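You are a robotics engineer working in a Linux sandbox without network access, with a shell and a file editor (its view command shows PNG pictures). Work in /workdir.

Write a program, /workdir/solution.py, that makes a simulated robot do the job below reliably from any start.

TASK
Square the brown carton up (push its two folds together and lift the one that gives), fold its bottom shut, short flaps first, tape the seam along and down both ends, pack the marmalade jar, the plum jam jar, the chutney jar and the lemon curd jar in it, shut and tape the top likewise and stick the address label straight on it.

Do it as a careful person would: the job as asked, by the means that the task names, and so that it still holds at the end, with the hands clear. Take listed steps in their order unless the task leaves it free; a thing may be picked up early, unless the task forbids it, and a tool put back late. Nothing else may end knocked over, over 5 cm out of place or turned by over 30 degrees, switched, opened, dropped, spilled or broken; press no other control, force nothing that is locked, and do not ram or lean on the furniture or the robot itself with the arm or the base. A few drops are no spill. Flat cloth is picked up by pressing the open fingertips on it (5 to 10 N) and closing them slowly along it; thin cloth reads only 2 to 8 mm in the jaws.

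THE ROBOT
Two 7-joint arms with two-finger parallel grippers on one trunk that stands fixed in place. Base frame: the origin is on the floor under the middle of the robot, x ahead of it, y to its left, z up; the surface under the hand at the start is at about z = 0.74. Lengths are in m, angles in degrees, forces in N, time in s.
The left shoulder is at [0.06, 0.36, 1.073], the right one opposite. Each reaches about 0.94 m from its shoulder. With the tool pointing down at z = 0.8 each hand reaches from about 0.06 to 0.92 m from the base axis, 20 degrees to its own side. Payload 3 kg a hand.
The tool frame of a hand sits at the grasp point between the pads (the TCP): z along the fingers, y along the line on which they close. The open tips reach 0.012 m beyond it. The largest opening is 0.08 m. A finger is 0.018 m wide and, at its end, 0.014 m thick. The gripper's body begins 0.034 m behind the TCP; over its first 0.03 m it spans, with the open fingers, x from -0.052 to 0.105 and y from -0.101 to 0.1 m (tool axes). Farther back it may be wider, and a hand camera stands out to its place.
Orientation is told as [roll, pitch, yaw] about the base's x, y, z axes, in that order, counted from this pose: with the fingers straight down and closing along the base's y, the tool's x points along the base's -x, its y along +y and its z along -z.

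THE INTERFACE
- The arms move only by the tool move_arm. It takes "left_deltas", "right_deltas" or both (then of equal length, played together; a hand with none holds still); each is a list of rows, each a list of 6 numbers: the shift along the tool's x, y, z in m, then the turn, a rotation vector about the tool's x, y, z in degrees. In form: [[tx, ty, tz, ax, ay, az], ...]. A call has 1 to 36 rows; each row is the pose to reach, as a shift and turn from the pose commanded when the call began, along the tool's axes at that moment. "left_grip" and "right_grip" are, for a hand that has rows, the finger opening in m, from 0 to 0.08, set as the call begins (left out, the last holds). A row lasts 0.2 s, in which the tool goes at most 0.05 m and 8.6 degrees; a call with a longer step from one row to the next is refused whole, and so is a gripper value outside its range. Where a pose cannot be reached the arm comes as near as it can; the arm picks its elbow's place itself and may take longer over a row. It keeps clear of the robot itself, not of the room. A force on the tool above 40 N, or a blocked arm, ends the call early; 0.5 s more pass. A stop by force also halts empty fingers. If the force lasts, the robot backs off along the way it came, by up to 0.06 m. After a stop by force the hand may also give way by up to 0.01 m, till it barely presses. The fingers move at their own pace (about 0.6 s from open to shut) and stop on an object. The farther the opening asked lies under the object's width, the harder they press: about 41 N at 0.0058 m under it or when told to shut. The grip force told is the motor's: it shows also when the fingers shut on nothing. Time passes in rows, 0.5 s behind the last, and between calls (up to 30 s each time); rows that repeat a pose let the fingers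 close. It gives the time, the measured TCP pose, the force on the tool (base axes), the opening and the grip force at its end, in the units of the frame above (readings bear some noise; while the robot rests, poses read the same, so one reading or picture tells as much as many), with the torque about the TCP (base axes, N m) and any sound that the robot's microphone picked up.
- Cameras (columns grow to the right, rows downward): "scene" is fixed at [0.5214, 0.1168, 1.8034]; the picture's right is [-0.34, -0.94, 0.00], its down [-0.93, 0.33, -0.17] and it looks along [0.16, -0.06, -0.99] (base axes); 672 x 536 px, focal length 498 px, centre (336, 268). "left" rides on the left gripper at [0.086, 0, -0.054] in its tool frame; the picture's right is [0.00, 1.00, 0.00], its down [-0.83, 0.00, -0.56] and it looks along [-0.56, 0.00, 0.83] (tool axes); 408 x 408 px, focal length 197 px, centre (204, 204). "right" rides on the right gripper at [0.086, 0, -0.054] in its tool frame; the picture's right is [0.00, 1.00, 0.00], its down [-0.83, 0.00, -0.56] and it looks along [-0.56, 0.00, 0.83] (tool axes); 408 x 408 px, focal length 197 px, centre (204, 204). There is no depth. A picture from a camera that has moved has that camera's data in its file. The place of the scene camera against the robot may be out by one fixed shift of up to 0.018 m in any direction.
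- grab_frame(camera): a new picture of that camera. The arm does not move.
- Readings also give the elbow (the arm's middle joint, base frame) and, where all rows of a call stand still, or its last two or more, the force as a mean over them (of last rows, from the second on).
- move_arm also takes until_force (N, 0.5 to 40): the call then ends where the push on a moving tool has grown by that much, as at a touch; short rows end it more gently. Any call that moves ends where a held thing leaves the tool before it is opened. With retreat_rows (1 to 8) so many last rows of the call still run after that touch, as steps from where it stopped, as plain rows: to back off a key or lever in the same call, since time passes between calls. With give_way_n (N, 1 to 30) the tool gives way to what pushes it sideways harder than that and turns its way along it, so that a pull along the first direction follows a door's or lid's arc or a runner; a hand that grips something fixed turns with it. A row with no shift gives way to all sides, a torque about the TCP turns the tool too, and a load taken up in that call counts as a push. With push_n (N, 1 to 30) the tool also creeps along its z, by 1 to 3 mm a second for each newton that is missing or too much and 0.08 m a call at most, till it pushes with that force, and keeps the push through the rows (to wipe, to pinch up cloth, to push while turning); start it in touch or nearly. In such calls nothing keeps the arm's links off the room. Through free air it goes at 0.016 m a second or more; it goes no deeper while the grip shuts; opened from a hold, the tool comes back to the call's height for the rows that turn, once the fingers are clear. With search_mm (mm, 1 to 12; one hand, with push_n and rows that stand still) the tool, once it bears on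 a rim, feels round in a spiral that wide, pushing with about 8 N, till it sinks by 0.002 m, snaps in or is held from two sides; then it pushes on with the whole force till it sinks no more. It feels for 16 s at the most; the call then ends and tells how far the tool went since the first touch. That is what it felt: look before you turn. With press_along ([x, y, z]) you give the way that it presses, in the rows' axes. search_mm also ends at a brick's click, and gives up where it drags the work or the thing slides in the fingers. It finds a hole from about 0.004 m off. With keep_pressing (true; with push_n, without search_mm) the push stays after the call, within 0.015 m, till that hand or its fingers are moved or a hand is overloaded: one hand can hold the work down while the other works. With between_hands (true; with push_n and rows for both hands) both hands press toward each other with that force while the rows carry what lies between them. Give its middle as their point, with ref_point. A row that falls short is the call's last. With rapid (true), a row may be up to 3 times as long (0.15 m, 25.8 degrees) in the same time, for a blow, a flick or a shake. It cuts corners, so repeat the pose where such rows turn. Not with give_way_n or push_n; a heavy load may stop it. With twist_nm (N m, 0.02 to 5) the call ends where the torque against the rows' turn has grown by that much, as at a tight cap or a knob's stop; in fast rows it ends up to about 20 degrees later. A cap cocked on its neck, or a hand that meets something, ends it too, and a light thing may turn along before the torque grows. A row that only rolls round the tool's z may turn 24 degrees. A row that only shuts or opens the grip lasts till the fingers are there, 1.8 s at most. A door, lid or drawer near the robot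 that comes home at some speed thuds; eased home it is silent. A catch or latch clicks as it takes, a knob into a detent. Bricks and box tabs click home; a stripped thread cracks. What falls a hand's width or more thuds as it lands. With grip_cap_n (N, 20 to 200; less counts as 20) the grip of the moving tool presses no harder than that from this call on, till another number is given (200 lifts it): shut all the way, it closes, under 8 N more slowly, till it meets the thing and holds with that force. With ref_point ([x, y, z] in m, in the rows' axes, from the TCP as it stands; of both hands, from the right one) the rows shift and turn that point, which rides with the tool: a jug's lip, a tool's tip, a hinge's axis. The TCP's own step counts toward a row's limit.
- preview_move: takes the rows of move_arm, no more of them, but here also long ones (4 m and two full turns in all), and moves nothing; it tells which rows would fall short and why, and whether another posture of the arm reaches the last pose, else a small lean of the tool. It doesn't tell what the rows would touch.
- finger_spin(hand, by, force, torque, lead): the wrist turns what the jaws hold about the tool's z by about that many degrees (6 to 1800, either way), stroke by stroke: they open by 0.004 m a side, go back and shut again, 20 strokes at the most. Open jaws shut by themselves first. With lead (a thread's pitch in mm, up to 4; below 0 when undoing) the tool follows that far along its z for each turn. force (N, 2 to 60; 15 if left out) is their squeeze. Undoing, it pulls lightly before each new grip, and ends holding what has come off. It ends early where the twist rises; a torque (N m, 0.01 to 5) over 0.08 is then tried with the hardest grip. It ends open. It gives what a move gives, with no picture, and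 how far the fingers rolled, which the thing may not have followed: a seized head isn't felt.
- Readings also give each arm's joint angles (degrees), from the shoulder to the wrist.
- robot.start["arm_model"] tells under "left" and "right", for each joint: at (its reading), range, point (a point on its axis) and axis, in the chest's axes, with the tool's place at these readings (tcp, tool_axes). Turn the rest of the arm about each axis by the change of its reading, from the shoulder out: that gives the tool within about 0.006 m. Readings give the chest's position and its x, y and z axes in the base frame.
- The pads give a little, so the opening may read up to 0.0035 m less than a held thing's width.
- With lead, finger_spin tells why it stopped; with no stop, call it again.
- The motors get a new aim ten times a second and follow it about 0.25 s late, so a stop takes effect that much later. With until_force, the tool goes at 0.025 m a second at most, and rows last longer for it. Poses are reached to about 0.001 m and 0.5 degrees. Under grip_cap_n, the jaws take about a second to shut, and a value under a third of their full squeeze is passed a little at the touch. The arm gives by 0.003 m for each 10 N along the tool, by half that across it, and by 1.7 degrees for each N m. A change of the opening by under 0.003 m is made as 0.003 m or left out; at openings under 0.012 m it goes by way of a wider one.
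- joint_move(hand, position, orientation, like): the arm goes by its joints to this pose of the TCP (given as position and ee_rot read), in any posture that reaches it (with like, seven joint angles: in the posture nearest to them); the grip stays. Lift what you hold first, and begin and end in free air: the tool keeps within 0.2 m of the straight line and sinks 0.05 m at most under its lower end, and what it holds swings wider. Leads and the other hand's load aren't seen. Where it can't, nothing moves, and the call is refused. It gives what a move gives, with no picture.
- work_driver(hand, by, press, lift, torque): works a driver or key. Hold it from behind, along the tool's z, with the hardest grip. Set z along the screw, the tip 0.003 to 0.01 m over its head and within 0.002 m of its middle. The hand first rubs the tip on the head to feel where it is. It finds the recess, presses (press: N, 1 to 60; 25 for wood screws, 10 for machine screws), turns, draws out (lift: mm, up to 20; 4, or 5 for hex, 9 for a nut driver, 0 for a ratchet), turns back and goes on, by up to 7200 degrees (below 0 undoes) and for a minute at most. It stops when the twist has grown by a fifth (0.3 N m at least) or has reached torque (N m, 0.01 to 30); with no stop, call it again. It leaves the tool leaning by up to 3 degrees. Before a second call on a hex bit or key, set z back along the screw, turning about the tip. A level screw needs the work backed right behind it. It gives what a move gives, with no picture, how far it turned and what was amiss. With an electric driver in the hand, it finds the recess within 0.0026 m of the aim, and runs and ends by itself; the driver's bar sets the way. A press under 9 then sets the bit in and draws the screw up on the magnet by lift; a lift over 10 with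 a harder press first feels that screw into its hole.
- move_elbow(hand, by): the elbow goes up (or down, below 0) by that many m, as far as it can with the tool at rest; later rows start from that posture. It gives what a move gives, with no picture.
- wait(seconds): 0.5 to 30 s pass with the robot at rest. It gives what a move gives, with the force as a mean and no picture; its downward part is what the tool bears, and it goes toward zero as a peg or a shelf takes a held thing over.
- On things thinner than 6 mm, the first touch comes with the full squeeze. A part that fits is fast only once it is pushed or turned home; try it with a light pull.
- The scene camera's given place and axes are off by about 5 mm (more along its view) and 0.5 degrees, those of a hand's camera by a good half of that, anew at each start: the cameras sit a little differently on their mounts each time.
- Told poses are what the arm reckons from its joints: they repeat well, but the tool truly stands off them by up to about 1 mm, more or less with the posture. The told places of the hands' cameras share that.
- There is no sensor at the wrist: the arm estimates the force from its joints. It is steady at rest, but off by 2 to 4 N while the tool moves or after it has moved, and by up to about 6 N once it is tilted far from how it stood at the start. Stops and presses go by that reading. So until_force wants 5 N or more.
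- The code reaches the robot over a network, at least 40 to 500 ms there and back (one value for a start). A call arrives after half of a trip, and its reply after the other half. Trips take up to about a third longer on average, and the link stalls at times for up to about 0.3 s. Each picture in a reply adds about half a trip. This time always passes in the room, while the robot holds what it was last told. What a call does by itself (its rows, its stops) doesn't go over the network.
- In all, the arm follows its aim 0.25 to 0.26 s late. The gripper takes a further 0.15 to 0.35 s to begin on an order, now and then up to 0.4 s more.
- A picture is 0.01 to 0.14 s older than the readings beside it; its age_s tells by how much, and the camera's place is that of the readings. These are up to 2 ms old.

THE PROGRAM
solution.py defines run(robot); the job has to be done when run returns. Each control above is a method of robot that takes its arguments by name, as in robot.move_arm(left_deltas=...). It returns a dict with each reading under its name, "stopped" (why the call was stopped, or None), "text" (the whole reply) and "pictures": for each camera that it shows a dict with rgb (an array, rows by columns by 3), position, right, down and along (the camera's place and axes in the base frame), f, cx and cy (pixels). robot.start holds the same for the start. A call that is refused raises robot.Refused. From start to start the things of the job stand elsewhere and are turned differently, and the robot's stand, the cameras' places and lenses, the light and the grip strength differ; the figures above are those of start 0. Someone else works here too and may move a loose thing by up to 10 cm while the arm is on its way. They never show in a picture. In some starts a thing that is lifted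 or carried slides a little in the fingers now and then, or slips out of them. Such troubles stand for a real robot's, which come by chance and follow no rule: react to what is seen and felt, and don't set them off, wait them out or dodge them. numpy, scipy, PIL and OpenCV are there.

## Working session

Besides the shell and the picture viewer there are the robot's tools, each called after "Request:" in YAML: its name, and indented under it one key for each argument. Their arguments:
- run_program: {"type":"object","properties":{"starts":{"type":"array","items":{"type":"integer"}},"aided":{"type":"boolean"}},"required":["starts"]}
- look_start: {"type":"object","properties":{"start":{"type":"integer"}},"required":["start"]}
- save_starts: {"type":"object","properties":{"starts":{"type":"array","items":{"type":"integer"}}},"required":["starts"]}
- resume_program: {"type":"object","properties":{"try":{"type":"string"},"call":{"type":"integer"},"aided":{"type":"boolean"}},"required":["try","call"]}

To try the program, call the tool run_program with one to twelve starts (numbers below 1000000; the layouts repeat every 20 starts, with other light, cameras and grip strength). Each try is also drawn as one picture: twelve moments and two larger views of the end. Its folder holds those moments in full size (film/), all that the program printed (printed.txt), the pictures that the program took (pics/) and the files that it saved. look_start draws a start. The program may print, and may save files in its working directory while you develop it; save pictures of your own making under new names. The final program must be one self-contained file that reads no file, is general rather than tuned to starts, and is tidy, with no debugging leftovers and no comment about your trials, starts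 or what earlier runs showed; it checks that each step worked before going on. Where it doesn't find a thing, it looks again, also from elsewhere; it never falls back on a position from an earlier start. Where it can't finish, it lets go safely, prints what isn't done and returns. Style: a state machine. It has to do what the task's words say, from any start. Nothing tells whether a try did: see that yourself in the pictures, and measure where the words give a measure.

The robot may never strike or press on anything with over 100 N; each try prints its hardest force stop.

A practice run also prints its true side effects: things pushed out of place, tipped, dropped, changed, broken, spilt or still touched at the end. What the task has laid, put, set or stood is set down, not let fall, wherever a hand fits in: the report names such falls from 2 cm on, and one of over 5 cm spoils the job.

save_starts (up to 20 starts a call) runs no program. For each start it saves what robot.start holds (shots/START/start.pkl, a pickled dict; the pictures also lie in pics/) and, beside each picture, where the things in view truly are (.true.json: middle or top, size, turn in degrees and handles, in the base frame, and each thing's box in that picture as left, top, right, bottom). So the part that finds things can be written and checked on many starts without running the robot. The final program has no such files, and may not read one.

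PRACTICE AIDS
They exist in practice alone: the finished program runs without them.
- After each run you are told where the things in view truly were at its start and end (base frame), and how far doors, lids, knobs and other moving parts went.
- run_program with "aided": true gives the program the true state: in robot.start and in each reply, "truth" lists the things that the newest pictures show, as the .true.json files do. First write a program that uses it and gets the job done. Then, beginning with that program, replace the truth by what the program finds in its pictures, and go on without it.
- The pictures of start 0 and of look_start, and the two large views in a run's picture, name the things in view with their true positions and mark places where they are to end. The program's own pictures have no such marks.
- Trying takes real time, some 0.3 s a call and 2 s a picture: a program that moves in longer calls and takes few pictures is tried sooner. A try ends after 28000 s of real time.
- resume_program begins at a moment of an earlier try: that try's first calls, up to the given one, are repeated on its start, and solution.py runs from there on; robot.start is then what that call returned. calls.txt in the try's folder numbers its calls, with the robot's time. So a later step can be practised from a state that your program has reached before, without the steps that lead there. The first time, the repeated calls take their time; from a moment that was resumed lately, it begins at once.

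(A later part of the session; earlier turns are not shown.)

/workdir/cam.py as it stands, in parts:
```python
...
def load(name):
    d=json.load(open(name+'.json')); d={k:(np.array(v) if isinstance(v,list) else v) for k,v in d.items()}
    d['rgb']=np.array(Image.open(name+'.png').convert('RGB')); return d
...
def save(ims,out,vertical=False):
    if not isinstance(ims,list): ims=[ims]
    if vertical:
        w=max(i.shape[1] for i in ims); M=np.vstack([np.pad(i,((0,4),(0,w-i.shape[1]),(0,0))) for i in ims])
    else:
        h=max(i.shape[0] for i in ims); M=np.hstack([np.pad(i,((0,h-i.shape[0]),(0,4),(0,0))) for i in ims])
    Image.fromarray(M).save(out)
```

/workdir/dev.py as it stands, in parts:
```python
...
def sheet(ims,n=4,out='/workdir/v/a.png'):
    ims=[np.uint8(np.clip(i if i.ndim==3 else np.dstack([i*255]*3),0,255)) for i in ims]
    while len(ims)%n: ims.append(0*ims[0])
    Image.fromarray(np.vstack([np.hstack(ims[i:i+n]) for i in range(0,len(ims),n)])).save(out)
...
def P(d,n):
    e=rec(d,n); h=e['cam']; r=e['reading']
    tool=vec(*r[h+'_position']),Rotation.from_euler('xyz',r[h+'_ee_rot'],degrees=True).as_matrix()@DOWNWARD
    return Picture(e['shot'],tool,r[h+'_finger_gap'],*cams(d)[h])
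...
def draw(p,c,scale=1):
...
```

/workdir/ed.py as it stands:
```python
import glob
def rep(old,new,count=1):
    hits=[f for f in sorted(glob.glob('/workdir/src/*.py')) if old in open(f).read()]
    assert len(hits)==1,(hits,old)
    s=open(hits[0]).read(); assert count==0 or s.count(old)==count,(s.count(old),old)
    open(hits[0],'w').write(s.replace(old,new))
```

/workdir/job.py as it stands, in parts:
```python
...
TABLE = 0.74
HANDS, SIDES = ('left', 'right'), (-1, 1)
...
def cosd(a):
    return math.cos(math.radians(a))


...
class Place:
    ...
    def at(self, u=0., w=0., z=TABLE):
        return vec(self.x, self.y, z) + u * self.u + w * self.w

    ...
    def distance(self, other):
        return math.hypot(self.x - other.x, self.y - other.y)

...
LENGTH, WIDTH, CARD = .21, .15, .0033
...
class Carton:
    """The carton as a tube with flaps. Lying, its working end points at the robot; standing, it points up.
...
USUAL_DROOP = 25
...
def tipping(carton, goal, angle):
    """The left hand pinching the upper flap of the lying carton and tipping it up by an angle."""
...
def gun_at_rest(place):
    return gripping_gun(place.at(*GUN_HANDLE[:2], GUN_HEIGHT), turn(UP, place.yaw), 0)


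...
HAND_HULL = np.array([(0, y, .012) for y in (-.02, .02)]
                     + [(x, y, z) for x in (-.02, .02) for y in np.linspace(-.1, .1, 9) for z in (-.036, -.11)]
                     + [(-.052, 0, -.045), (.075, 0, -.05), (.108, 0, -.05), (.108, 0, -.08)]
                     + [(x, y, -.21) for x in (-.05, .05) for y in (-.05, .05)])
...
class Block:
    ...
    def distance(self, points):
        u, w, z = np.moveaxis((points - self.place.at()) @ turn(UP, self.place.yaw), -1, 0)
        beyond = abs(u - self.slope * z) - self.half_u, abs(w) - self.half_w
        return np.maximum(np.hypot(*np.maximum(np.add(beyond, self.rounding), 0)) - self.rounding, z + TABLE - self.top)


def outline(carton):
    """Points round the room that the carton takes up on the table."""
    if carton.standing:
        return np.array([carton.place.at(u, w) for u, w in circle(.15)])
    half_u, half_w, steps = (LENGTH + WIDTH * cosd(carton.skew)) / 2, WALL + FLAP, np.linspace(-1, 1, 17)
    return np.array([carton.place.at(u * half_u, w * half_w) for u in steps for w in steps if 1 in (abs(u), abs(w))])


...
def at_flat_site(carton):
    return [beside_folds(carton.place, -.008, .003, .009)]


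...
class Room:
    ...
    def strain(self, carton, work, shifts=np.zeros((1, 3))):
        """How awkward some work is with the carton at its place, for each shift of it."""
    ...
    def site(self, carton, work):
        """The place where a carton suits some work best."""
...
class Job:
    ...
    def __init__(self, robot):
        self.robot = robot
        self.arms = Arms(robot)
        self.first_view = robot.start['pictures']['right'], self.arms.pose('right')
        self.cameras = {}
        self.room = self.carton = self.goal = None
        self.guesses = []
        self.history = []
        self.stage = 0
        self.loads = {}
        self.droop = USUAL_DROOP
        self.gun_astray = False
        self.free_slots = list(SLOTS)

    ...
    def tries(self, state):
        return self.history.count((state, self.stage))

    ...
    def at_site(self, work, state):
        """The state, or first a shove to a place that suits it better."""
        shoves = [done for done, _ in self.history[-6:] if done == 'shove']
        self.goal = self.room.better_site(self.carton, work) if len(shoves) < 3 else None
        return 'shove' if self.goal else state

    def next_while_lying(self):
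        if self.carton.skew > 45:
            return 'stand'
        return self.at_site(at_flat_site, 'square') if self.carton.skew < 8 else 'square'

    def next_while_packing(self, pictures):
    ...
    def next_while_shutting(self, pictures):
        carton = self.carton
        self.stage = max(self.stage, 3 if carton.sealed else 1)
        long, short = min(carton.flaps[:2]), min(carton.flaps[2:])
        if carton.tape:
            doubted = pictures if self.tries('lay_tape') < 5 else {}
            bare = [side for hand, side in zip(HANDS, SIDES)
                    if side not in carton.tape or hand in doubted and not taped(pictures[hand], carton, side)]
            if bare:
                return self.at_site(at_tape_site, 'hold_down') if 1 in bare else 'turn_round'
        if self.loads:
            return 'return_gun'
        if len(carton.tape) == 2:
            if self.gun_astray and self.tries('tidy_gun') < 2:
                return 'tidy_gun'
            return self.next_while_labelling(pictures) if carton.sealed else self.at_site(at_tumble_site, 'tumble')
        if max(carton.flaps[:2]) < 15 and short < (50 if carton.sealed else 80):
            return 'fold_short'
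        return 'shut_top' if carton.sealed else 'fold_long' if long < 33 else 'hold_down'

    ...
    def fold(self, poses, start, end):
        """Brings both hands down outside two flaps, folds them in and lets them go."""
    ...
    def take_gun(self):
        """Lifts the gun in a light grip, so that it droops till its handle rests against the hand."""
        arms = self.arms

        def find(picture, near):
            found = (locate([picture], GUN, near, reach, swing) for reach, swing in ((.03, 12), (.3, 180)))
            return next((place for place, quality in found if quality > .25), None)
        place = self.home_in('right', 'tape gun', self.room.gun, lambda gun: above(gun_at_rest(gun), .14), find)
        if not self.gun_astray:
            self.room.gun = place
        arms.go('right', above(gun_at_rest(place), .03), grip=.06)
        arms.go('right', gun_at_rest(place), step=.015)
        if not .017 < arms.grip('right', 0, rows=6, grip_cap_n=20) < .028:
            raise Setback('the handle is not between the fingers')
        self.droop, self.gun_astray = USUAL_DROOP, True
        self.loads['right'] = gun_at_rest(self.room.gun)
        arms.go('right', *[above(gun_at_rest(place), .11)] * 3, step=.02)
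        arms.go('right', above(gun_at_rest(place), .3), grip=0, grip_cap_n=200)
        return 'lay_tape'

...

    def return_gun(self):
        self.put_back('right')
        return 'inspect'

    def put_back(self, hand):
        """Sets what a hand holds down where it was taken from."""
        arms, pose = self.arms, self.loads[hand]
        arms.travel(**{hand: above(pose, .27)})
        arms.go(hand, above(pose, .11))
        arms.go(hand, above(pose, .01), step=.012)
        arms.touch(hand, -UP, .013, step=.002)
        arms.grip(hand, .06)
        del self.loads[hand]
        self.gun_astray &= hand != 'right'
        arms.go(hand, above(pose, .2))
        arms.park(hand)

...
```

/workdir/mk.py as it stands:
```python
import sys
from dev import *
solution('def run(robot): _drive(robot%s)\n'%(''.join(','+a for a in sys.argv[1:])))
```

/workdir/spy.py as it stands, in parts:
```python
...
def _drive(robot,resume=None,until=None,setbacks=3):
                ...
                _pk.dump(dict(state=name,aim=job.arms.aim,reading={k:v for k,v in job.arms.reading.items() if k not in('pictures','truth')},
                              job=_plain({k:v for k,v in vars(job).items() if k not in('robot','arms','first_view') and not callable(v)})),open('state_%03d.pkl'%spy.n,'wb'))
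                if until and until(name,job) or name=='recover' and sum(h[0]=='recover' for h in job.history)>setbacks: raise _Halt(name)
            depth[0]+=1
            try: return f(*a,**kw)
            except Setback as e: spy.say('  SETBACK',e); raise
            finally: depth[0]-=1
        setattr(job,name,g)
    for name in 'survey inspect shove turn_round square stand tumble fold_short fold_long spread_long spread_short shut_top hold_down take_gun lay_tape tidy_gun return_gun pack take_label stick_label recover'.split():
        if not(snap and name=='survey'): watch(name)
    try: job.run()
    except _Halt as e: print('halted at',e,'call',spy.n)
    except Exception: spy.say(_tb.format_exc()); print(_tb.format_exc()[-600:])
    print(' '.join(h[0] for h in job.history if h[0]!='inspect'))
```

```bash
cd /workdir; cat > tr.sh <<'EOF'
#!/bin/bash
# tr.sh dir from [to] : compact trace between calls
awk -v a=$2 -v b=${3:-9999} '/^==/{n=$4} /^   [0-9]/{n=$1} n>=a&&n<=b' runs/$1/trace.txt | sed 's/STOP stopped in row/STOP row/; s/: the force on the tool changed.*/ touch/; s/, /,/g; s/  */ /g' | cut -c1-${W:-170}
EOF
chmod +x tr.sh; ./tr.sh 058_start3 60 | grep -E 'band|recog|true|taped|==' ; ./tr.sh 058_start3 130 | grep -vE 'band|recog|true|taped'; echo; ./tr.sh 058_start0 5 | grep -v '^ 1[0-9] '
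```

```text
== take_gun call 61 t158
== lay_tape call 68 t172
 . band [0.006 0.4345] 0.0s
 . band [0.001 0.4285] 0.0s
== inspect call 81 t202
 . recognise (0.4742 -0.2168 -123.8) standing skew 88 flaps [90,90,90,90,'T',1] q0.247
 true {'bottom_c': [0.475,-0.218,0.917],'yaw': -123.5,'bottom': [90,90,90,None],'top': [None,1,-1,None],'skew': 87} 1.1s
== turn_round call 83 t204
== inspect call 90 t231
 . recognise (0.4706 -0.2174 -119.4) standing skew 88 flaps [90,90,90,90,'T',-1] q0.258
 true {'bottom_c': [0.4715,-0.218,0.917],'yaw': -118.6,'bottom': [90,90,90,90],'top': [None,None,None,1],'skew': 87} 0.5s
 . taped (-1,True) 0.0s
== hold_down call 92 t235
== lay_tape call 97 t244
 . band [0. 0.4295] 0.0s
== inspect call 108 t271
 . recognise (0.4716 -0.2174 -118.5) standing skew 88 flaps [90,90,90,90,'T',1,-1] q0.284
 true {'bottom_c': [0.472,-0.218,0.917],'yaw': -118.1,'bottom': [90,90,90,90],'top': [None,None,None,1],'skew': 87} 0.5s
 . taped (-1,True) 0.0s
== return_gun call 110 t272
== inspect call 118 t293
 . recognise (0.4722 -0.2174 -118.1) standing skew 88 flaps [90,90,90,90,'T',1,-1] q0.257
 true {'bottom_c': [0.472,-0.218,0.917],'yaw': -118.1,'bottom': [90,90,90,90],'top_c': [0.472,-0.218,0.82],'top': [None,None,-1,1],'skew': 87} 0.5s
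 . taped (-1,True) 0.0s
 . taped (1,True) 0.0s
== shove call 121 t295
== inspect call 127 t311
 . recognise (0.4780 -0.2224 -105.0) standing skew 87 flaps [90,90,90,90,'T',1,-1] q0.228
 true {'bottom_c': [0.4785,-0.223,0.917],'yaw': -105.0,'bottom': [90,90,90,90],'top_c': [0.478,-0.223,0.82],'top': [None,None,-1,1],'skew': 87} 0.8s
 . taped (-1,True) 0.0s
 . taped (1,True) 0.0s
== tumble call 130 t314
== inspect call 138 t342
 . recognise (0.5576 -0.2374 -113.2) lying sealed skew 90 flaps [0,0,0,0] q0.105
 true {'bottom_c': [0.602,-0.257,0.8185],'yaw': -113.0,'bottom': [90,90,90,None],'top_c': [0.509,-0.217,0.8185],'top': [1,0,-1,1],'skew': 87} 0.8s
== stand call 141 t346
== recover call 146 t368
== tumble call 130 t314
 131 t320.2 m L [0.534,-0.009,1.056] F[0.0,-1.8,-0.2] g0.0000 q[35,10,3,108,0,62,24] R [0.421,-0.435,1.056] F[-0.7,0.0,0.4] g0.0000 q[-2,-31,-10,151,-6,60,8] 
 132 t323.8 m L [0.458,-0.077,0.896] F[0.2,-0.4,2.9] g0.0000 q[19,34,10,122,100,80,-42] R [0.388,-0.339,0.897] F[-0.3,2.5,3.0] g0.0000 q[18,28,-49,152,80,112,-61] 
 133 t325.3 m L [0.455,-0.091,0.896] F[0.9,9.9,1.4] g0.0000 q[20,34,11,122,101,79,-42] R [0.393,-0.325,0.897] F[-2.2,-6.8,3.2] g0.0000 q[20,26,-48,154,82,110,-60] 
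 134 t329.9 m L [0.632,-0.135,0.884] F[3.3,7.4,1.1] g0.0000 q[21,63,7,71,86,85,72] R [0.537,-0.358,0.882] F[-3.0,-5.8,1.3] g0.0000 q[17,38,-42,135,101,112,43] 
 135 t332.1 m L [0.636,-0.122,0.874] F[-0.4,-2.8,1.3] g0.0000 q[20,64,7,70,85,86,71] R [0.53,-0.372,0.873] F[0.6,2.7,2.3] g0.0000 q[14,40,-42,134,99,114,42] 
 136 t334.4 m L [0.646,-0.098,1.012] F[-0.8,-0.5,0.9] g0.0000 q[16,48,8,79,84,87,79] R [0.521,-0.394,1.013] F[-0.5,3.0,2.6] g0.0000 q[22,14,-54,140,88,104,55] 
 137 t340.6 m L [0.449,0.149,1.1] F[0.8,-0.5,-0.4] g0.0000 q[29,-20,0,135,0,64,29] R [0.481,-0.55,1.1] F[0.3,1.6,-1.3] g0.0000 q[35,-28,-53,131,-24,69,-5] 
 138 t342.4 j R [0.48,-0.55,1.1] F[-0.2,1.0,0.2] g0.0000 q[3,-18,-26,132,-8,65,-18] 
== inspect call 138 t342
 139 t346.4 m L [0.567,-0.11,1.106] F[-0.5,0.4,-0.3] g0.0800 q[36,26,9,78,-4,77,-68] R [0.473,-0.331,1.107] F[-0.4,-1.0,0.0] g0.0800 q[22,-26,-16,139,-8,67,-56] 
== stand call 141 t346
 142 t356.4 m L [0.43,-0.096,1.064] F[0.5,-0.4,-1.6] g0.0800 q[-44,43,95,135,-138,31,25] R [0.479,-0.55,1.1] F[0.4,1.3,-1.2] g0.0800 q[2,-18,-24,132,-8,65,-18] 
 143 t358.8 m L [0.431,-0.095,0.923] F[0.3,-2.1,1.1] g0.0800 q[-30,56,75,136,-161,42,34] 
 144 t360.3 m L [0.477,-0.148,0.913] F[-0.8,-0.3,-0.7] g0.0800 q[-19,60,70,122,-159,38,31] 
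 145 t362.9 m L [0.477,-0.148,0.915] F[-1.0,-0.9,2.9] g0.0065 q[-19,60,70,122,-161,39,31] 
 146 t367.8 m L [0.575,-0.214,0.912] F[1.2,0.0,3.9] g0.0000 q[4,71,67,72,-45,61,-57] STOP row 18 (left hand): the held thing left the tool; the commanded pose is now the 
 SETBACK stopped in row 18 (left hand): the held thing left the tool; the commanded pose is now the measured one
== recover call 146 t368

 5 t15.8 m L [0.65,-0.094,1.07] F[-0.2,-0.4,0.3] g0.0801 q[28,40,16,61,-10,80,-37] R [0.743,-0.366,1.071] F[0.2,1.0,0.0] g0.0801 q[10,25,-13,85,6,71,-105] 
 . recognise (0.7168 -0.2496 -79.1) lying skew 2 flaps [0,0,0,0] q0.158
 true {'bottom_c': [0.668,-0.2585,0.7465],'yaw': -79.0,'bottom': [0,0,0,0],'top_c': [0.7675,-0.239,0.7465],'top': [0,0,0,None],'skew': 2} 0.6s
== shove call 7 t16
 8 t19.9 m L [0.45,0.15,1.1] F[0.4,0.3,-0.6] g0.0801 q[18,-20,10,135,4,64,26] R [0.717,-0.25,0.887] F[0.5,-1.3,-1.9] g0.0801 q[22,34,-14,100,11,48,-68] 
 9 t21.2 m R [0.716,-0.25,0.787] F[0.2,-0.4,-0.7] g0.0801 q[20,44,-11,99,13,38,-69] 
== inspect call 13 t30
 . recognise (0.6306 -0.2236 -95.8) lying skew 2 flaps [0,0,0,0] q0.164
 true {'bottom_c': [0.582,-0.2185,0.7465],'yaw': -95.7,'bottom': [0,0,0,0],'top_c': [0.6825,-0.2285,0.7465],'top': [0,0,0,None],'skew': 2} 0.9s
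== square call 16 t34
 20 t45.4 m L [0.65,-0.027,0.776] F[-0.9,1.9,0.4] g0.0000 q[41,50,-9,88,18,40,106] R [0.61,-0.419,0.775] F[-0.9,-0.2,-0.5] g0.0000 q[16,33,-20,124,15,25,-99] 
 21 t46.6 m L [0.651,-0.027,0.754] F[0.4,0.2,1.2] g0.0000 q[40,53,-9,87,18,39,105] R [0.61,-0.419,0.754] F[-0.3,-0.5,0.5] g0.0000 q[15,36,-18,124,16,23,-99] 
 22 t49.4 m L [0.652,-0.034,0.755] F[1.8,17.1,-0.8] g0.0000 q[41,54,-9,86,18,40,107] R [0.611,-0.41,0.774] F[-1.0,-16.6,0.7] g0.0000 q[17,34,-19,124,15,25,-96] 
 23 t57.1 m L [0.668,-0.106,0.813] F[1.6,2.8,-1.0] g0.0000 q[11,66,26,68,41,57,64] R [0.575,-0.326,0.902] F[1.3,-1.8,0.0] g0.0000 q[50,19,-42,126,-6,50,-55] 
 24 t60.1 m L [0.684,-0.07,0.755] F[-1.1,-1.9,2.7] g0.0000 q[23,64,10,69,26,48,77] R [0.558,-0.364,0.876] F[0.3,-1.1,1.0] g0.0000 q[48,20,-43,131,-8,45,-56] 
 25 t61.9 m L [0.692,-0.051,0.994] F[0.4,1.6,-1.3] g0.0000 q[21,41,9,72,24,66,85] R [0.55,-0.383,1.016] F[0.2,-1.1,0.0] g0.0000 q[50,-1,-46,127,-22,66,-52] 
== inspect call 25 t62
 26 t67.3 m L [0.647,-0.095,1.07] F[-1.6,0.7,-0.8] g0.0801 q[22,41,26,62,-17,81,-68] R [0.573,-0.329,1.07] F[1.2,-1.1,-0.5] g0.0801 q[54,-9,-49,125,-8,61,-58] 
 . recognise (0.6174 -0.2274 -113.3) lying skew 54 flaps [0,0,0,0] q0.160
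 true {'bottom_c': [0.573,-0.208,0.805],'yaw': -113.5,'bottom': [0,0,0,0],'top_c': [0.666,-0.2485,0.805],'top': [0,0,0,0],'skew': 55} 1.3s
== stand call 28 t67
 29 t74.8 m L [0.474,-0.126,1.035] F[0.8,2.0,1.5] g0.0801 q[-33,55,86,127,-141,35,16] R [0.479,-0.549,1.1] F[0.7,1.0,-0.3] g0.0801 q[28,-25,-47,132,-20,67,-8] 
 30 t76.3 m L [0.472,-0.126,0.895] F[1.5,0.1,1.6] g0.0801 q[-25,68,71,126,-163,41,24] 
 31 t77.7 m L [0.519,-0.179,0.885] F[1.1,2.0,2.7] g0.0801 q[-15,72,68,110,-160,36,21] 
 32 t79.9 m L [0.519,-0.179,0.886] F[0.5,0.7,2.3] g0.0031 q[-15,72,68,110,-161,36,21] 
 33 t84.2 m L [0.671,-0.184,0.99] F[-0.7,-3.1,15.0] g0.0031 q[18,75,67,34,-42,81,-72] left hand out of reach,approached as far as the arm can: row 18 (row 18: the arm is 
 SETBACK the left hand cannot reach [ 0.68 -0.19 0.98]
== recover call 33 t84
```

```bash
cd /workdir; grep -n -A22 'def tipup2' steps.py | cut -c1-220; grep -n -B2 -A12 'def tippose' steps.py | cut -c1-200; ls runs/058_start3/film; python3 -c "
from dev import *
im=Image.open(sorted(glob.glob('runs/058_start3/film/*'))[-1]); print(im.size); im.save('v/a.png')"
```

```text
135:def tipup2(b,M,yaw,dest,far=.054,h=.155,up=-.05,az=20):
136-    u,w=axes(yaw); c=M+u*up
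137-    def RP(t):
138-        d=w*cosd(az)+u*sind(az); return frame(z=d*sind(t)-UP*cosd(t),x=np.cross(UP,d))
139-    R0=RP(62); P=c-0.110*w+UP*(h+0.012); d=unit(R0[:,2]*V(1,1,0))
140-    b.go('left',(P-0.07*d+0.1*UP,RP(30)),(P-0.07*d+0.01*UP,R0),grip=0.08)
141-    b.go('left',(P,R0),v=0.02); b.grip('left',0,5); ft(b,'left','pinch'); brief(tr(b,name='pinch'),'pinch')
142-    def tip(a):
143-        e=np.interp(a,[0,60,90],[12,20,3]); lw,lz=-far-.05-.06*cosd(e),h+.06*sind(e); f=min(a/70,1)
144-        return c+(dest-M)*f+w*(far-(far+h/2)*f+lw*cosd(a)+lz*sind(a))+UP*(-lw*sind(a)+lz*cosd(a)+0.006*(1-a/90)),rot(u,-(a+np.interp(a,[0,60,90],[0,0,-27])))@R0
145-    for a0,a1 in((0,45),(45,90)):
146-        b.go('left',*[tip(a) for a in np.linspace(a0,a1,8)[1:]]); ft(b,'left',a1); brief(tr(b,name='t%d'%a1),'t%d'%a1)
147-    b.grip('left',0.04,4); b.go('left',(b.cmd['left'][0]-0.12*b.cmd['left'][1][:,2],None))
148-def spreadpose(c,d,half,a,ln=22,r=.06):
149-    R=frame(z=-UP*cosd(ln)-d*sind(ln),x=d)
150-    tip=c+d*half+r*(d*sind(a)+UP*cosd(a))+.012*(-d*cosd(a)+UP*sind(a))
151-    return tip-R@V(0,0,.004),R
152-def spread(b,c,d,half,top=135,ln=22):
153-    P=lambda s,a:spreadpose(c,s*d,half,a,ln)
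154-    A=[-7]+list(range(5,top+1,10))
155-    b.go2([above(P(-1,-7),.06)],[above(P(1,-7),.06)],0,0); b.show('over',q=1)
156-    b.go2([P(-1,a) for a in A],[P(1,a) for a in A],v=.015); b.show('spread',q=1)
157-    b.go2([P(-1,100),above(P(-1,80),.1)],[P(1,100),above(P(1,80),.1)],v=.025)
00_0s.png
01_30s.png
02_61s.png
03_79s.png
04_99s.png
05_119s.png
06_152s.png
07_181s.png
08_213s.png
09_255s.png
10_320s.png
11_368s.png
(640, 400)
```

View /workdir/v/a.png

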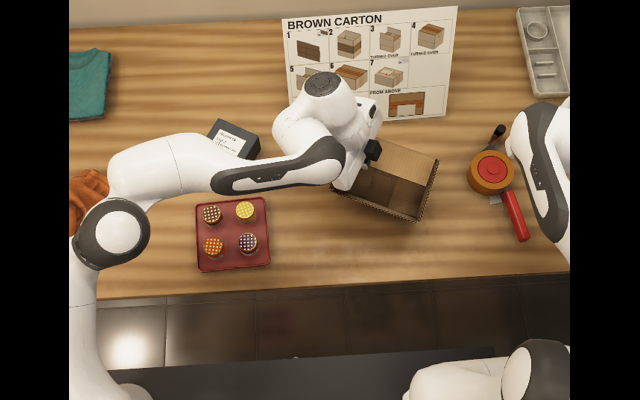

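```bash
cd /workdir; cat t5.py; python3 - <<'EOF'
from ed import rep
rep('''    pivot = place.at(WIDTH / 2 * cosd(carton.skew) - .05, far - (far + height / 2) * share, TABLE + .006 * (1 - angle / 90))
''','''    lift = np.interp(angle, [0, 30, 70, 90], [.006, .02, .02, 0])
    pivot = place.at(WIDTH / 2 * cosd(carton.skew) - .05, far - (far + height / 2) * share, TABLE + lift)
''')
rep('''    return ([fold(carton, angle, .025) for fold in (folding_short, folding_long) for angle in (flaps, 30)]
''','''    return ([fold(carton, angle, .025) for fold in (folding_short, folding_long) for angle in (flaps, 30)]
            + [(tipping(carton, carton.place, angle), None) for angle in (75, 90)]
''')
rep("(self.edge + .1 - x) / .01)","(self.edge + .085 - x) / .01)")
EOF
```

```text
from dev import *
import time
for n in range(20):
    room,flat=pickle.load(open('/workdir/v/room%d.pkl'%n,'rb')); t0=time.time()
    s='%2d now %.2f %.2f %4.0f %5.1f'%(n,flat.x,flat.y,flat.yaw,room.strain(Carton(flat),at_flat_site)[0])
    for c,w in((Carton(flat),at_flat_site),(Carton(flat,skew=60),at_lying_site),(Carton(flat,True,skew=90),at_bench),(Carton(flat,True,skew=90),at_tumble_site),(Carton(flat,False,True,90),at_lying_site),(Carton(flat,True,True,90),at_bench),(Carton(flat,True,True,90),at_label_site)):
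        p=room.site(c,w); s+=' |%.2f %.2f %4.0f %4.1f'%(p.x,p.y,p.yaw,room.strain(replace(c,place=p),w)[0])
    print(s,'%.0fs'%(time.time()-t0),flush=True)
```

```bash
cd /workdir; sed -i 's/for n in range(20):/for n in map(int,sys.argv[1:]) if sys.argv[1:] else range(20):/' t5.py; python3 t5.py 0 12 3; python3 - <<'EOF'
from dev import *
for n in (0,12):
    room,flat=pickle.load(open('/workdir/v/room%d.pkl'%n,'rb'))
    f=lambda p:'(%.3f %.3f %.0f)'%(p.x,p.y,p.yaw)
    print(n,room.edge,*[k+f(getattr(room,k)) for k in('leaflet','tray','label','gun')],[f(p) for p in room.jars.values()],f(flat))
EOF
```

```text
 0 now 0.72 -0.25  -79  53.0 |0.61 -0.22 -100  7.7 |0.61 -0.22 -113  6.3 |0.60 -0.10 -115 16.6 |0.61 -0.22 -104 10.7 |0.61 -0.22 -101  9.3 |0.60 -0.10 -119 17.2 |0.60 -0.21 -114 12.3 10s
12 now 0.41 -0.27  -84  36.5 |0.46 -0.26 -100 26.5 |0.50 -0.28 -113  0.8 |0.47 -0.22 -119  0.0 |0.48 -0.22 -104  0.0 |0.50 -0.23 -113  0.1 |0.48 -0.22 -119  1.8 |0.47 -0.23 -114  0.0 9s
 3 now 0.53 -0.27  -95   4.3 |0.50 -0.22 -100  0.0 |0.51 -0.22 -113  0.0 |0.47 -0.22 -119  0.0 |0.48 -0.22 -104  0.0 |0.51 -0.24 -113  0.1 |0.48 -0.22 -119  0.1 |0.47 -0.22 -114  0.0 9s
0 0.5280000000000004 leaflet(1.000 -0.220 0) tray(0.651 0.187 -107) label(0.847 0.098 5) gun(0.720 -0.525 5) ['(0.624 0.238 -119)', '(0.600 0.160 -110)', '(0.702 0.214 -101)', '(0.678 0.136 -92)'] (0.718 -0.249 -79)
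12 0.23400000000000007 leaflet(0.694 -0.159 -5) tray(0.383 0.045 -106) label(0.559 0.031 0) gun(0.442 -0.523 14) ['(0.355 0.095 -118)', '(0.333 0.016 -109)', '(0.434 0.073 -100)', '(0.412 -0.006 -91)'] (0.406 -0.271 -84)
```

```bash
cd /workdir; python3 - <<'EOF'
from dev import *
room,flat=pickle.load(open('/workdir/v/room12.pkl','rb'))
p=room.site(Carton(flat),at_flat_site); print(p)
c=Carton(p)
for hand,(pt,ax) in zip(HANDS,at_flat_site(c)[0]):
    H=pt+HAND_HULL@ax.T
    for i,b in enumerate(room.blocks):
        d=b.distance(H); k=d.argmin()
        if d[k]<.02: print(hand,i,round(d[k],4),HAND_HULL[k],H[k].round(3),round(b.top,3))
for i,b in enumerate(room.blocks):
    d=b.distance(outline(c)); 
    if d.min()<.02: print('outline',i,d.min().round(4),outline(c)[d.argmin()].round(3))
EOF
python3 -c "
from dev import *
e=pickle.load(open(sorted(glob.glob('runs/055_start12/shot_*'))[0],'rb')); f=pickle.load(open(sorted(glob.glob('runs/055_start12/shot_*'))[1],'rb'))
im=np.array(Image.open(sorted(glob.glob('runs/055_start12/film/*'))[-1]).convert('RGB')); sheet([np.hstack([e['shot']['rgb'][:400],f['shot']['rgb'][:400],im])],1)"
```

```text
Place(x=np.float64(0.45999999999999996), y=np.float64(-0.2599999999999999), yaw=np.int64(-100))
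left 2 -0.002 [-0.052  0.    -0.045] [ 0.504 -0.01   0.794] 0.815
left 9 -0.0015 [-0.02   0.1   -0.036] [ 0.4   -0.025  0.788] 0.798
right 3 -0.0051 [ 0.02  -0.1   -0.036] [ 0.521 -0.488  0.792] 0.797
outline 1 0.0103 [ 0.429 -0.072  0.74 ]
outline 3 0.0047 [ 0.491 -0.448  0.74 ]
```

View /workdir/v/a.png

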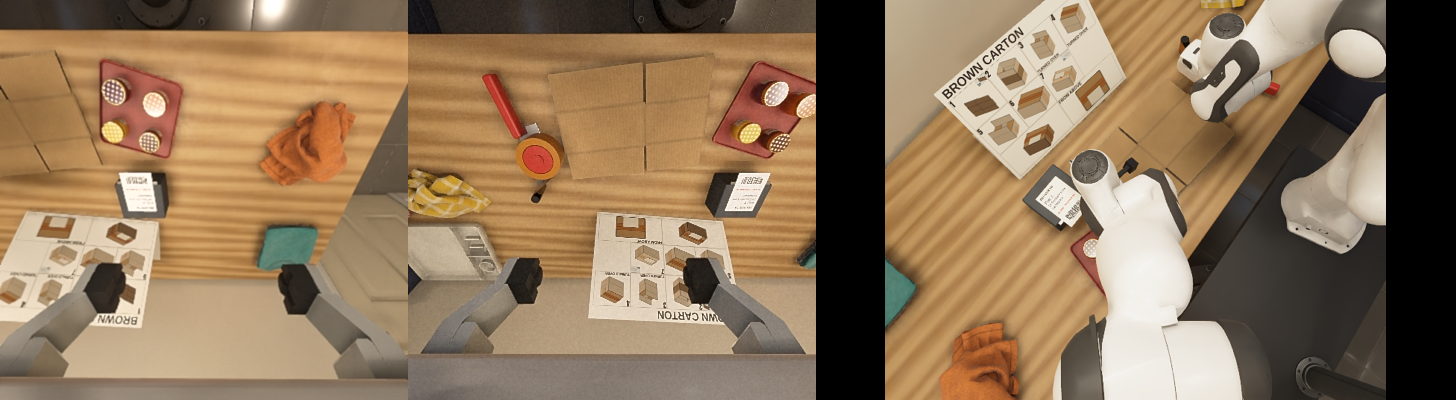

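```bash
cd /workdir; python3 - <<'EOF'
from ed import rep
rep("        self.gun_astray = False\n","        self.gun_home = None\n")
rep("if self.gun_astray and self.tries('tidy_gun') < 2:","if self.gun_home and self.tries('tidy_gun') < 2:")
rep('''        if not self.gun_astray:
            self.room.gun = place
''','''        self.room.gun, self.gun_home = place, self.gun_home or place
''')
rep('''        self.droop, self.gun_astray = USUAL_DROOP, True
        self.loads['right'] = gun_at_rest(self.room.gun)
''','''        self.droop = USUAL_DROOP
        self.loads['right'] = gun_at_rest(self.gun_home)
''')
rep("        self.gun_astray &= hand != 'right'\n","")
rep('''    def return_gun(self):
        self.put_back('right')
''','''    def make_room(self):
        """Sets the gun a little aside for a while, because the flat carton is hemmed in."""
        self.take_gun()
        self.room.gun = replace(self.gun_home, y=self.gun_home.y - .05)
        self.loads['right'] = gun_at_rest(self.room.gun)
        self.put_back('right')
        return 'inspect'

    def return_gun(self):
        self.put_back('right')
        self.room.gun, self.gun_home = self.gun_home, None
''')
rep('''        if self.carton.skew > 45:
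            return 'stand'
        return self.at_site(at_flat_site, 'square') if self.carton.skew < 8 else 'square'
''','''        if self.carton.skew > 8:
            return 'stand' if self.carton.skew > 45 else 'square'
        at_best = replace(self.carton, place=self.room.site(self.carton, at_flat_site))
        if self.room.strain(at_best, at_flat_site) > 12 and not self.gun_home:
            return 'make_room'
        return self.at_site(at_flat_site, 'square')
''')
s=open('spy.py').read().replace("tidy_gun","tidy_gun make_room"); open('spy.py','w').write(s)
EOF
python3 - <<'EOF'
from dev import *
o=[]
for n in range(20):
    room,flat=pickle.load(open('/workdir/v/room%d.pkl'%n,'rb'))
    p=room.site(Carton(flat),at_flat_site); o.append(round(room.strain(Carton(p),at_flat_site)[0],1))
    if n==12:
        room.gun=replace(room.gun,y=room.gun.y-.05); p=room.site(Carton(flat),at_flat_site); print(p,room.strain(Carton(p),at_flat_site))
print([float(x) for x in o])
EOF
python3 mk.py setbacks=0 "resume=('058_start3',141)"
```

```text
Place(x=np.float64(0.45999999999999996), y=np.float64(-0.2699999999999999), yaw=np.int64(-96)) [2.23843434]
[7.7, 0.2, 0.1, 0.0, 1.0, 0.3, 0.3, 0.2, 0.0, 0.8, 0.3, 1.2, 26.5, 2.6, 0.0, 0.4, 2.8, 2.3, 0.4, 0.0]
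```

Request:
resume_program:
  try: "058_start3"
  call: 141
  aided: true

```text
start 3: the program ran to its end; ended at 542 s after 70 calls; force stops 0; side effects: none; picture: runs/059_start3/film.png
truly, at the start (base frame, m): brown carton middle [0.536, -0.194, 0.742], turned -95.0 degrees; marmalade jar middle [0.429, 0.154, 0.771], turned -98.0 degrees; brown carton inside top [0.491, -0.19, 0.818], turned -95.0 degrees; plum jam jar middle [0.434, 0.073, 0.771], turned -89.0 degrees; chutney jar middle [0.511, 0.159, 0.771], turned -80.0 degrees; lemon curd jar middle [0.516, 0.078, 0.771], turned -71.0 degrees; address label middle [0.663, 0.131, 0.815], turned -120.0 degrees; brown carton left top flap middle [0.623, -0.171, 0.748], turned to 0.0 degrees (shut 90.0, open 0.0); brown carton front top flap middle [0.624, -0.202, 0.742], turned to 0.0 degrees (shut 90.0, open 0.0); brown carton left wall middle [0.538, -0.164, 0.748], turned to 2.0 degrees (shut 90.0, open 0.0); brown carton back top flap middle [0.612, -0.351, 0.751], turned to 0.0 degrees (shut 90.0, open 0.0); brown carton left bottom flap middle [0.454, -0.157, 0.748], turned to 0.0 degrees (shut 90.0, open 0.0); brown carton back wall middle [0.523, -0.344, 0.751], turned to 178.0 degrees (shut 90.0, open 0.0); brown carton front bottom flap middle [0.447, -0.187, 0.742], turned to 0.0 degrees (shut 90.0, open 0.0); carton leaflet middle [0.863, -0.251, 0.873], turned -88.0 degrees; brown carton back bottom flap middle [0.435, -0.336, 0.751], turned to 0.0 degrees (shut 90.0, open 0.0)
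truly, at the end (base frame, m): brown carton middle [0.406, -0.18, 0.792], turned 60.0 degrees; marmalade jar middle [0.428, -0.236, 0.774], turned -99.0 degrees; brown carton inside top [0.473, -0.218, 0.748], turned 60.0 degrees; plum jam jar middle [0.434, 0.073, 0.771], turned -89.0 degrees; chutney jar middle [0.511, 0.159, 0.771], turned -80.0 degrees; lemon curd jar middle [0.516, 0.078, 0.771], turned -71.0 degrees; address label middle [0.663, 0.131, 0.815], turned -120.0 degrees; brown carton right top flap middle [0.545, -0.091, 0.852], turned to -70.3 degrees (shut 90.0, open 0.0); brown carton left top flap middle [0.404, -0.34, 0.852], turned to -70.8 degrees (shut 90.0, open 0.0); brown carton back top flap middle [0.575, -0.27, 0.85], turned to -79.1 degrees (shut 90.0, open 0.0); brown carton front top flap middle [0.374, -0.161, 0.85], turned to -79.1 degrees (shut 90.0, open 0.0); brown carton left wall middle [0.421, -0.308, 0.792], turned to 87.4 degrees (shut 90.0, open 0.0); brown carton right wall middle [0.528, -0.123, 0.792], turned to 87.4 degrees (shut 90.0, open 0.0); brown carton back wall middle [0.542, -0.251, 0.792], turned to 92.6 degrees (shut 90.0, open 0.0); brown carton left bottom flap middle [0.439, -0.274, 0.746], turned to 89.9 degrees (shut 90.0, open 0.0); brown carton right bottom flap middle [0.51, -0.157, 0.746], turned to 89.9 degrees (shut 90.0, open 0.0)
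truly, parts that move: brown carton left top flap turns from 90 (shut) to 0 (open) degrees: 0 at the start, -137.7 to 0 on the way, -70.8 at the end; brown carton front top flap turns from 90 (shut) to 0 (open) degrees: 0 at the start, -136.2 to 3.4 on the way, -79.1 at the end; brown carton left wall turns from 90 (shut) to 0 (open) degrees: 2 at the start, 2 to 102.9 on the way, 87.4 at the end; brown carton back top flap turns from 90 (shut) to 0 (open) degrees: 0 at the start, -136.4 to 6.1 on the way, -79.1 at the end; brown carton left bottom flap turns from 90 (shut) to 0 (open) degrees: 0 at the start, 0 to 165.1 on the way, 89.9 at the end; brown carton back wall turns from 90 (shut) to 0 (open) degrees: 178 at the start, 77.1 to 178 on the way, 92.6 at the end; brown carton front bottom flap turns from 90 (shut) to 0 (open) degrees: 0 at the start, -0.6 to 90.3 on the way, 90.2 at the end; brown carton back bottom flap turns from 90 (shut) to 0 (open) degrees: 0 at the start, -16.9 to 90.3 on the way, 90.2 at the end
spread_long: the left hand cannot reach [ 0.44 -0.2   0.98]
halted at recover call 211
survey shove square stand fold_short fold_long hold_down take_gun lay_tape turn_round hold_down lay_tape return_gun shove tumble survey stand spread_long spread_short spread_long pack spread_long spread_long spread_long spread_long spread_long recover
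```

```bash
cd /workdir; ./tr.sh 059_start3 141 190 | sed "s/'bottom_c.*'yaw'/yaw/; s/'bottom': \[[^]]*\],//" ; ./tr.sh 059_start3 205 | grep -v true;  python3 -c "
from dev import *
d='059_start3'
ns=[int(f[-7:-4]) for f in sorted(glob.glob('runs/%s/shot_*'%d))]; print(ns)
sheet([draw(P(d,n),None) for n in ns[2:14]],4)"
```

```text
== stand call 141 t346
 142 t357.7 m L [0.43,-0.096,1.064] F[1.4,0.3,-1.5] g0.0800 q[-44,43,95,135,-138,31,25] R [0.479,-0.549,1.1] F[0.1,0.3,-0.6] g0.0800 q[2,-18,-24,132,-8,65,-18] 
 143 t359.3 m L [0.431,-0.097,0.923] F[0.6,-1.0,1.1] g0.0800 q[-30,56,75,136,-161,42,35] 
 144 t360.8 m L [0.477,-0.149,0.913] F[-0.7,1.0,-0.9] g0.0800 q[-19,60,70,122,-159,38,31] 
 145 t363.4 m L [0.476,-0.149,0.915] F[-1.3,1.3,2.9] g0.0063 q[-19,60,70,122,-161,39,31] 
 146 t367.8 m L [0.573,-0.214,0.913] F[-0.8,2.4,17.3] g0.0033 q[4,71,67,72,-44,62,-57] 
 147 t370.8 m L [0.573,-0.214,0.913] F[0.1,-0.5,0.6] g0.0403 q[4,71,67,71,-44,62,-57] 
 148 t372.2 m L [0.591,-0.18,0.996] F[-0.3,-1.3,-0.1] g0.0403 q[0,64,70,72,-40,68,-59] 
 149 t376.3 m L [0.449,0.15,1.099] F[0.3,-1.3,0.2] g0.0403 q[-91,34,128,134,-28,71,52] 
 150 t381.4 j L [0.451,0.15,1.1] F[0.7,-0.6,1.4] g0.0403 q[24,-19,4,135,1,64,27] 
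== inspect call 150 t381
 151 t385.6 m L [0.538,-0.115,1.07] F[-0.7,0.4,0.2] g0.0800 q[34,23,14,88,-5,70,-71] R [0.422,-0.324,1.071] F[-1.0,-0.8,-1.1] g0.0800 q[20,-34,-13,150,-8,63,-48] 
 . recognise (0.4810 -0.2196 -118.7) standing sealed skew 90 flaps [0,-5,0,-2] q0.157
 true {yaw: -118.6,'top_c': [0.4795,-0.22,0.843],'top': [1,-4,-1,1],'skew': 87} 1.7s
== spread_long call 153 t386
 154 t392.0 m L [0.432,-0.193,0.985] F[1.0,0.9,-0.1] g0.0000 q[58,18,-1,114,-20,30,44] R [0.528,-0.246,0.985] F[-1.1,2.0,0.4] g0.0000 q[40,6,-32,124,17,71,-151] 
 155 t397.0 m L [0.368,-0.159,0.816] F[-1.5,2.0,5.8] g0.0000 q[71,30,-14,125,-34,8,65] R [0.592,-0.281,0.816] F[2.6,2.1,5.2] g0.0000 q[32,34,-28,113,32,60,-168] 
 156 t399.4 m L [0.364,-0.156,0.99] F[-0.1,-0.8,-1.2] g0.0000 q[65,8,-5,128,-23,28,50] R [0.596,-0.284,0.989] F[-1.1,1.0,-1.4] g0.0000 q[36,17,-35,109,21,77,-159] 
== inspect call 156 t399
 157 t402.7 m L [0.538,-0.113,1.032] F[-0.3,0.9,0.9] g0.0800 q[42,24,3,92,-1,65,-74] R [0.422,-0.325,1.034] F[0.0,0.6,0.5] g0.0800 q[26,-32,-20,154,-12,57,-46] 
 . recognise (0.4796 -0.2172 -118.4) standing sealed skew 90 flaps [-64,-64,0,-1] q0.166
 true {yaw: -118.6,'top': [-70,-69,-1,1],'skew': 87} 2.8s
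== spread_short call 159 t403
 160 t407.9 m L [0.519,-0.142,0.981] F[-0.9,0.8,1.0] g0.0000 q[37,26,8,98,14,53,-81] R [0.439,-0.291,0.981] F[-0.3,1.0,0.2] g0.0000 q[33,-27,-29,161,-1,35,-55] 
 161 t412.9 m L [0.553,-0.079,0.81] F[0.3,0.6,5.4] g0.0000 q[32,40,8,103,17,36,-93] R [0.405,-0.355,0.81] F[-1.1,-0.4,4.3] g0.0000 q[111,-14,-113,167,30,2,-94] 
 162 t416.2 m L [0.556,-0.074,0.985] F[-0.8,-0.1,0.9] g0.0000 q[30,23,9,102,14,54,-88] R [0.402,-0.359,0.985] F[0.2,0.9,1.0] g0.0000 q[19,-36,-27,167,-3,40,-64] 
== inspect call 162 t416
 163 t418.1 m L [0.535,-0.111,1.033] F[-0.6,0.3,-1.1] g0.0800 q[40,23,6,93,-2,64,-72] R [0.422,-0.323,1.034] F[-0.3,0.7,-0.7] g0.0798 q[19,-31,-13,154,-8,56,-49] 
 . recognise (0.4776 -0.2158 -119.7) standing sealed skew 90 flaps [19,19,-69,-67] q0.187
 true {yaw: -120.2,'top': [-70,-68,-71,-71],'skew': 87} 2.8s
== spread_long call 165 t418
 166 t425.0 m L [0.444,-0.197,0.975] F[-0.2,-0.1,-0.4] g0.0000 q[67,21,-12,112,-12,28,37] R [0.51,-0.234,0.976] F[-2.0,2.3,0.1] g0.0000 q[40,3,-30,128,17,67,-149] 
 167 t430.4 m L [0.365,-0.153,0.814] F[-1.8,0.8,6.3] g0.0000 q[78,31,-20,128,-20,4,53] R [0.588,-0.279,0.815] F[-0.2,1.2,7.1] g0.0000 q[32,34,-27,114,32,59,-167] 
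 168 t432.7 m L [0.362,-0.149,0.989] F[0.2,0.2,-0.8] g0.0000 q[79,7,-19,129,-19,26,47] R [0.592,-0.282,0.99] F[-1.0,2.3,-1.0] g0.0000 q[34,16,-32,111,20,76,-157] 
== inspect call 168 t433
 169 t435.9 m L [0.536,-0.111,1.032] F[-1.2,0.4,0.0] g0.0800 q[54,24,-10,92,5,65,-78] R [0.417,-0.32,1.034] F[0.7,0.7,-0.9] g0.0800 q[24,-33,-17,155,-11,57,-45] 
 . recognise (0.4772 -0.2152 -119.5) standing sealed skew 90 flaps [-68,-71,-67,-68] q0.184
 true {yaw: -120.2,'top': [-73,-72,-71,-70],'skew': 87} 2.6s
 . locate (0.4303 -0.2152 -119.5) q0.02 0.0s
 . locate (0.4937 -0.2661 -119.5) q0.02 0.0s
 . locate (0.4537 -0.1783 -119.5) q0.02 0.0s
 . locate (0.5255 -0.2140 -119.5) q0.03 0.0s
== pack call 171 t436
 172 t442.5 m L [0.428,0.154,1.001] F[-0.5,0.8,-0.6] g0.0800 q[48,-17,-19,147,-7,49,5] R [0.479,-0.55,1.101] F[0.9,1.6,-0.1] g0.0800 q[4,-18,-26,132,-9,65,-17] 
 173 t443.9 m L [0.428,0.155,0.911] F[-0.3,-0.4,2.0] g0.0800 q[48,-5,-20,152,-3,33,2] 
 . locate (0.4268 0.1550 0.0) q0.47 0.0s
 175 t445.7 m L [0.425,0.156,0.831] F[-0.1,0.1,1.9] g0.0680 q[48,9,-17,152,8,20,-6] 
 176 t447.0 m L [0.424,0.155,0.795] F[-1.6,0.6,2.1] g0.0680 q[47,16,-14,151,16,14,-12] 
 177 t449.5 m L [0.424,0.155,0.795] F[-1.1,0.6,1.5] g0.0458 q[47,16,-14,151,16,14,-12] 
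 178 t451.4 m L [0.426,0.155,0.956] F[-0.2,1.2,-1.2] g0.0458 q[49,-12,-20,150,-6,42,4] 
 179 t454.6 m L [0.426,-0.234,0.864] F[0.0,-0.2,-0.5] g0.0458 q[64,40,-7,91,7,49,25] 
 180 t456.2 m L [0.426,-0.234,0.816] F[0.5,-0.4,0.5] g0.0458 q[64,45,-7,90,7,45,25] 
 181 t458.1 m L [0.426,-0.235,0.808] F[0.2,-0.1,3.9] g0.0458 q[64,46,-6,90,7,44,24] 
 182 t459.9 m L [0.426,-0.235,0.808] F[0.3,0.2,4.5] g0.0558 q[64,46,-6,90,7,44,24] 
 183 t461.4 m L [0.427,-0.234,0.963] F[-0.1,0.6,0.6] g0.0558 q[64,33,-7,88,4,60,26] 
== inspect call 183 t461
 184 t464.6 m L [0.536,-0.111,1.033] F[-0.5,-0.7,0.3] g0.0798 q[43,23,2,92,-1,65,-74] R [0.417,-0.32,1.034] F[-0.8,-0.4,-0.2] g0.0800 q[24,-33,-17,155,-11,57,-45] 
 . recognise (0.4776 -0.2148 -119.8) standing sealed skew 90 flaps [17,19,-66,-68] q0.172
 true {yaw: -120.2,'top': [-73,-72,-71,-70],'skew': 87} 1.3s
== spread_long call 186 t465
 187 t469.9 m L [0.444,-0.196,0.975] F[0.0,0.4,0.2] g0.0000 q[71,21,-15,113,-10,28,35] R [0.509,-0.233,0.975] F[-2.1,0.7,0.2] g0.0000 q[47,4,-37,128,18,68,-150] 
 188 t475.2 m L [0.366,-0.152,0.815] F[-0.9,1.3,6.6] g0.0000 q[79,31,-20,128,-18,4,51] R [0.587,-0.277,0.815] F[0.0,3.6,4.7] g0.0000 q[36,35,-32,114,36,61,-169] 
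 189 t477.6 m L [0.362,-0.148,0.989] F[0.0,-0.7,-0.6] g0.0000 q[81,7,-21,130,-19,26,46] R [0.592,-0.281,0.989] F[-2.3,2.3,-0.9] g0.0000 q[41,18,-40,110,22,77,-159] 
== inspect call 189 t478
 190 t481.0 m L [0.537,-0.11,1.032] F[-1.7,-0.5,0.9] g0.0800 q[55,24,-12,92,6,65,-78] R [0.417,-0.319,1.034] F[-0.1,1.3,-0.1] g0.0798 q[29,-34,-22,155,-14,57,-42] 
 . recognise (0.4768 -0.2148 -119.5) standing sealed skew 90 flaps [18,-74,-66,-69] q0.183
 true {yaw: -120.2,'top': [-75,-75,-71,-70],'skew': 87} 2.4s
 205 t523.6 m L [0.441,-0.195,0.976] F[0.0,-0.6,-0.4] g0.0000 q[108,33,-55,112,30,31,9] R [0.509,-0.233,0.977] F[-1.4,1.3,0.6] g0.0000 q[111,-15,-98,129,0,65,-136] 
 206 t528.8 m L [0.364,-0.152,0.814] F[-1.4,0.1,5.1] g0.0000 q[102,38,-35,125,45,8,3] R [0.586,-0.277,0.815] F[-0.5,0.5,6.2] g0.0000 q[138,-43,-131,116,-24,56,-130] 
 207 t531.9 m L [0.36,-0.149,0.99] F[-1.2,0.2,-1.8] g0.0000 q[135,23,-74,129,23,27,17] R [0.591,-0.28,0.988] F[-0.9,2.3,-0.3] g0.0000 q[128,-27,-117,111,-10,74,-134] 
== inspect call 207 t532
 208 t536.9 m L [0.534,-0.11,1.032] F[-0.9,0.4,0.2] g0.0796 q[47,23,-3,92,1,65,-76] R [0.416,-0.319,1.033] F[0.3,1.0,0.1] g0.0800 q[128,54,-126,152,44,72,-89] 
 . recognise (0.4750 -0.2150 -119.8) standing sealed skew 90 flaps [18,18,-67,-68] q0.183
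== spread_long call 210 t537
 211 t542.4 m L [0.483,-0.157,1.002] F[0.2,-0.1,-0.4] g0.0000 q[57,19,-6,108,3,41,-23] R [0.47,-0.269,0.999] F[-1.3,1.0,-0.1] g0.0000 q[136,19,-129,141,29,63,-125] left h
 SETBACK the left hand cannot reach [ 0.44 -0.2 0.98]
== recover call 211 t542
[152, 153, 158, 159, 164, 165, 170, 171, 174, 185, 186, 191, 192, 197, 198, 203, 204, 209, 210]
```

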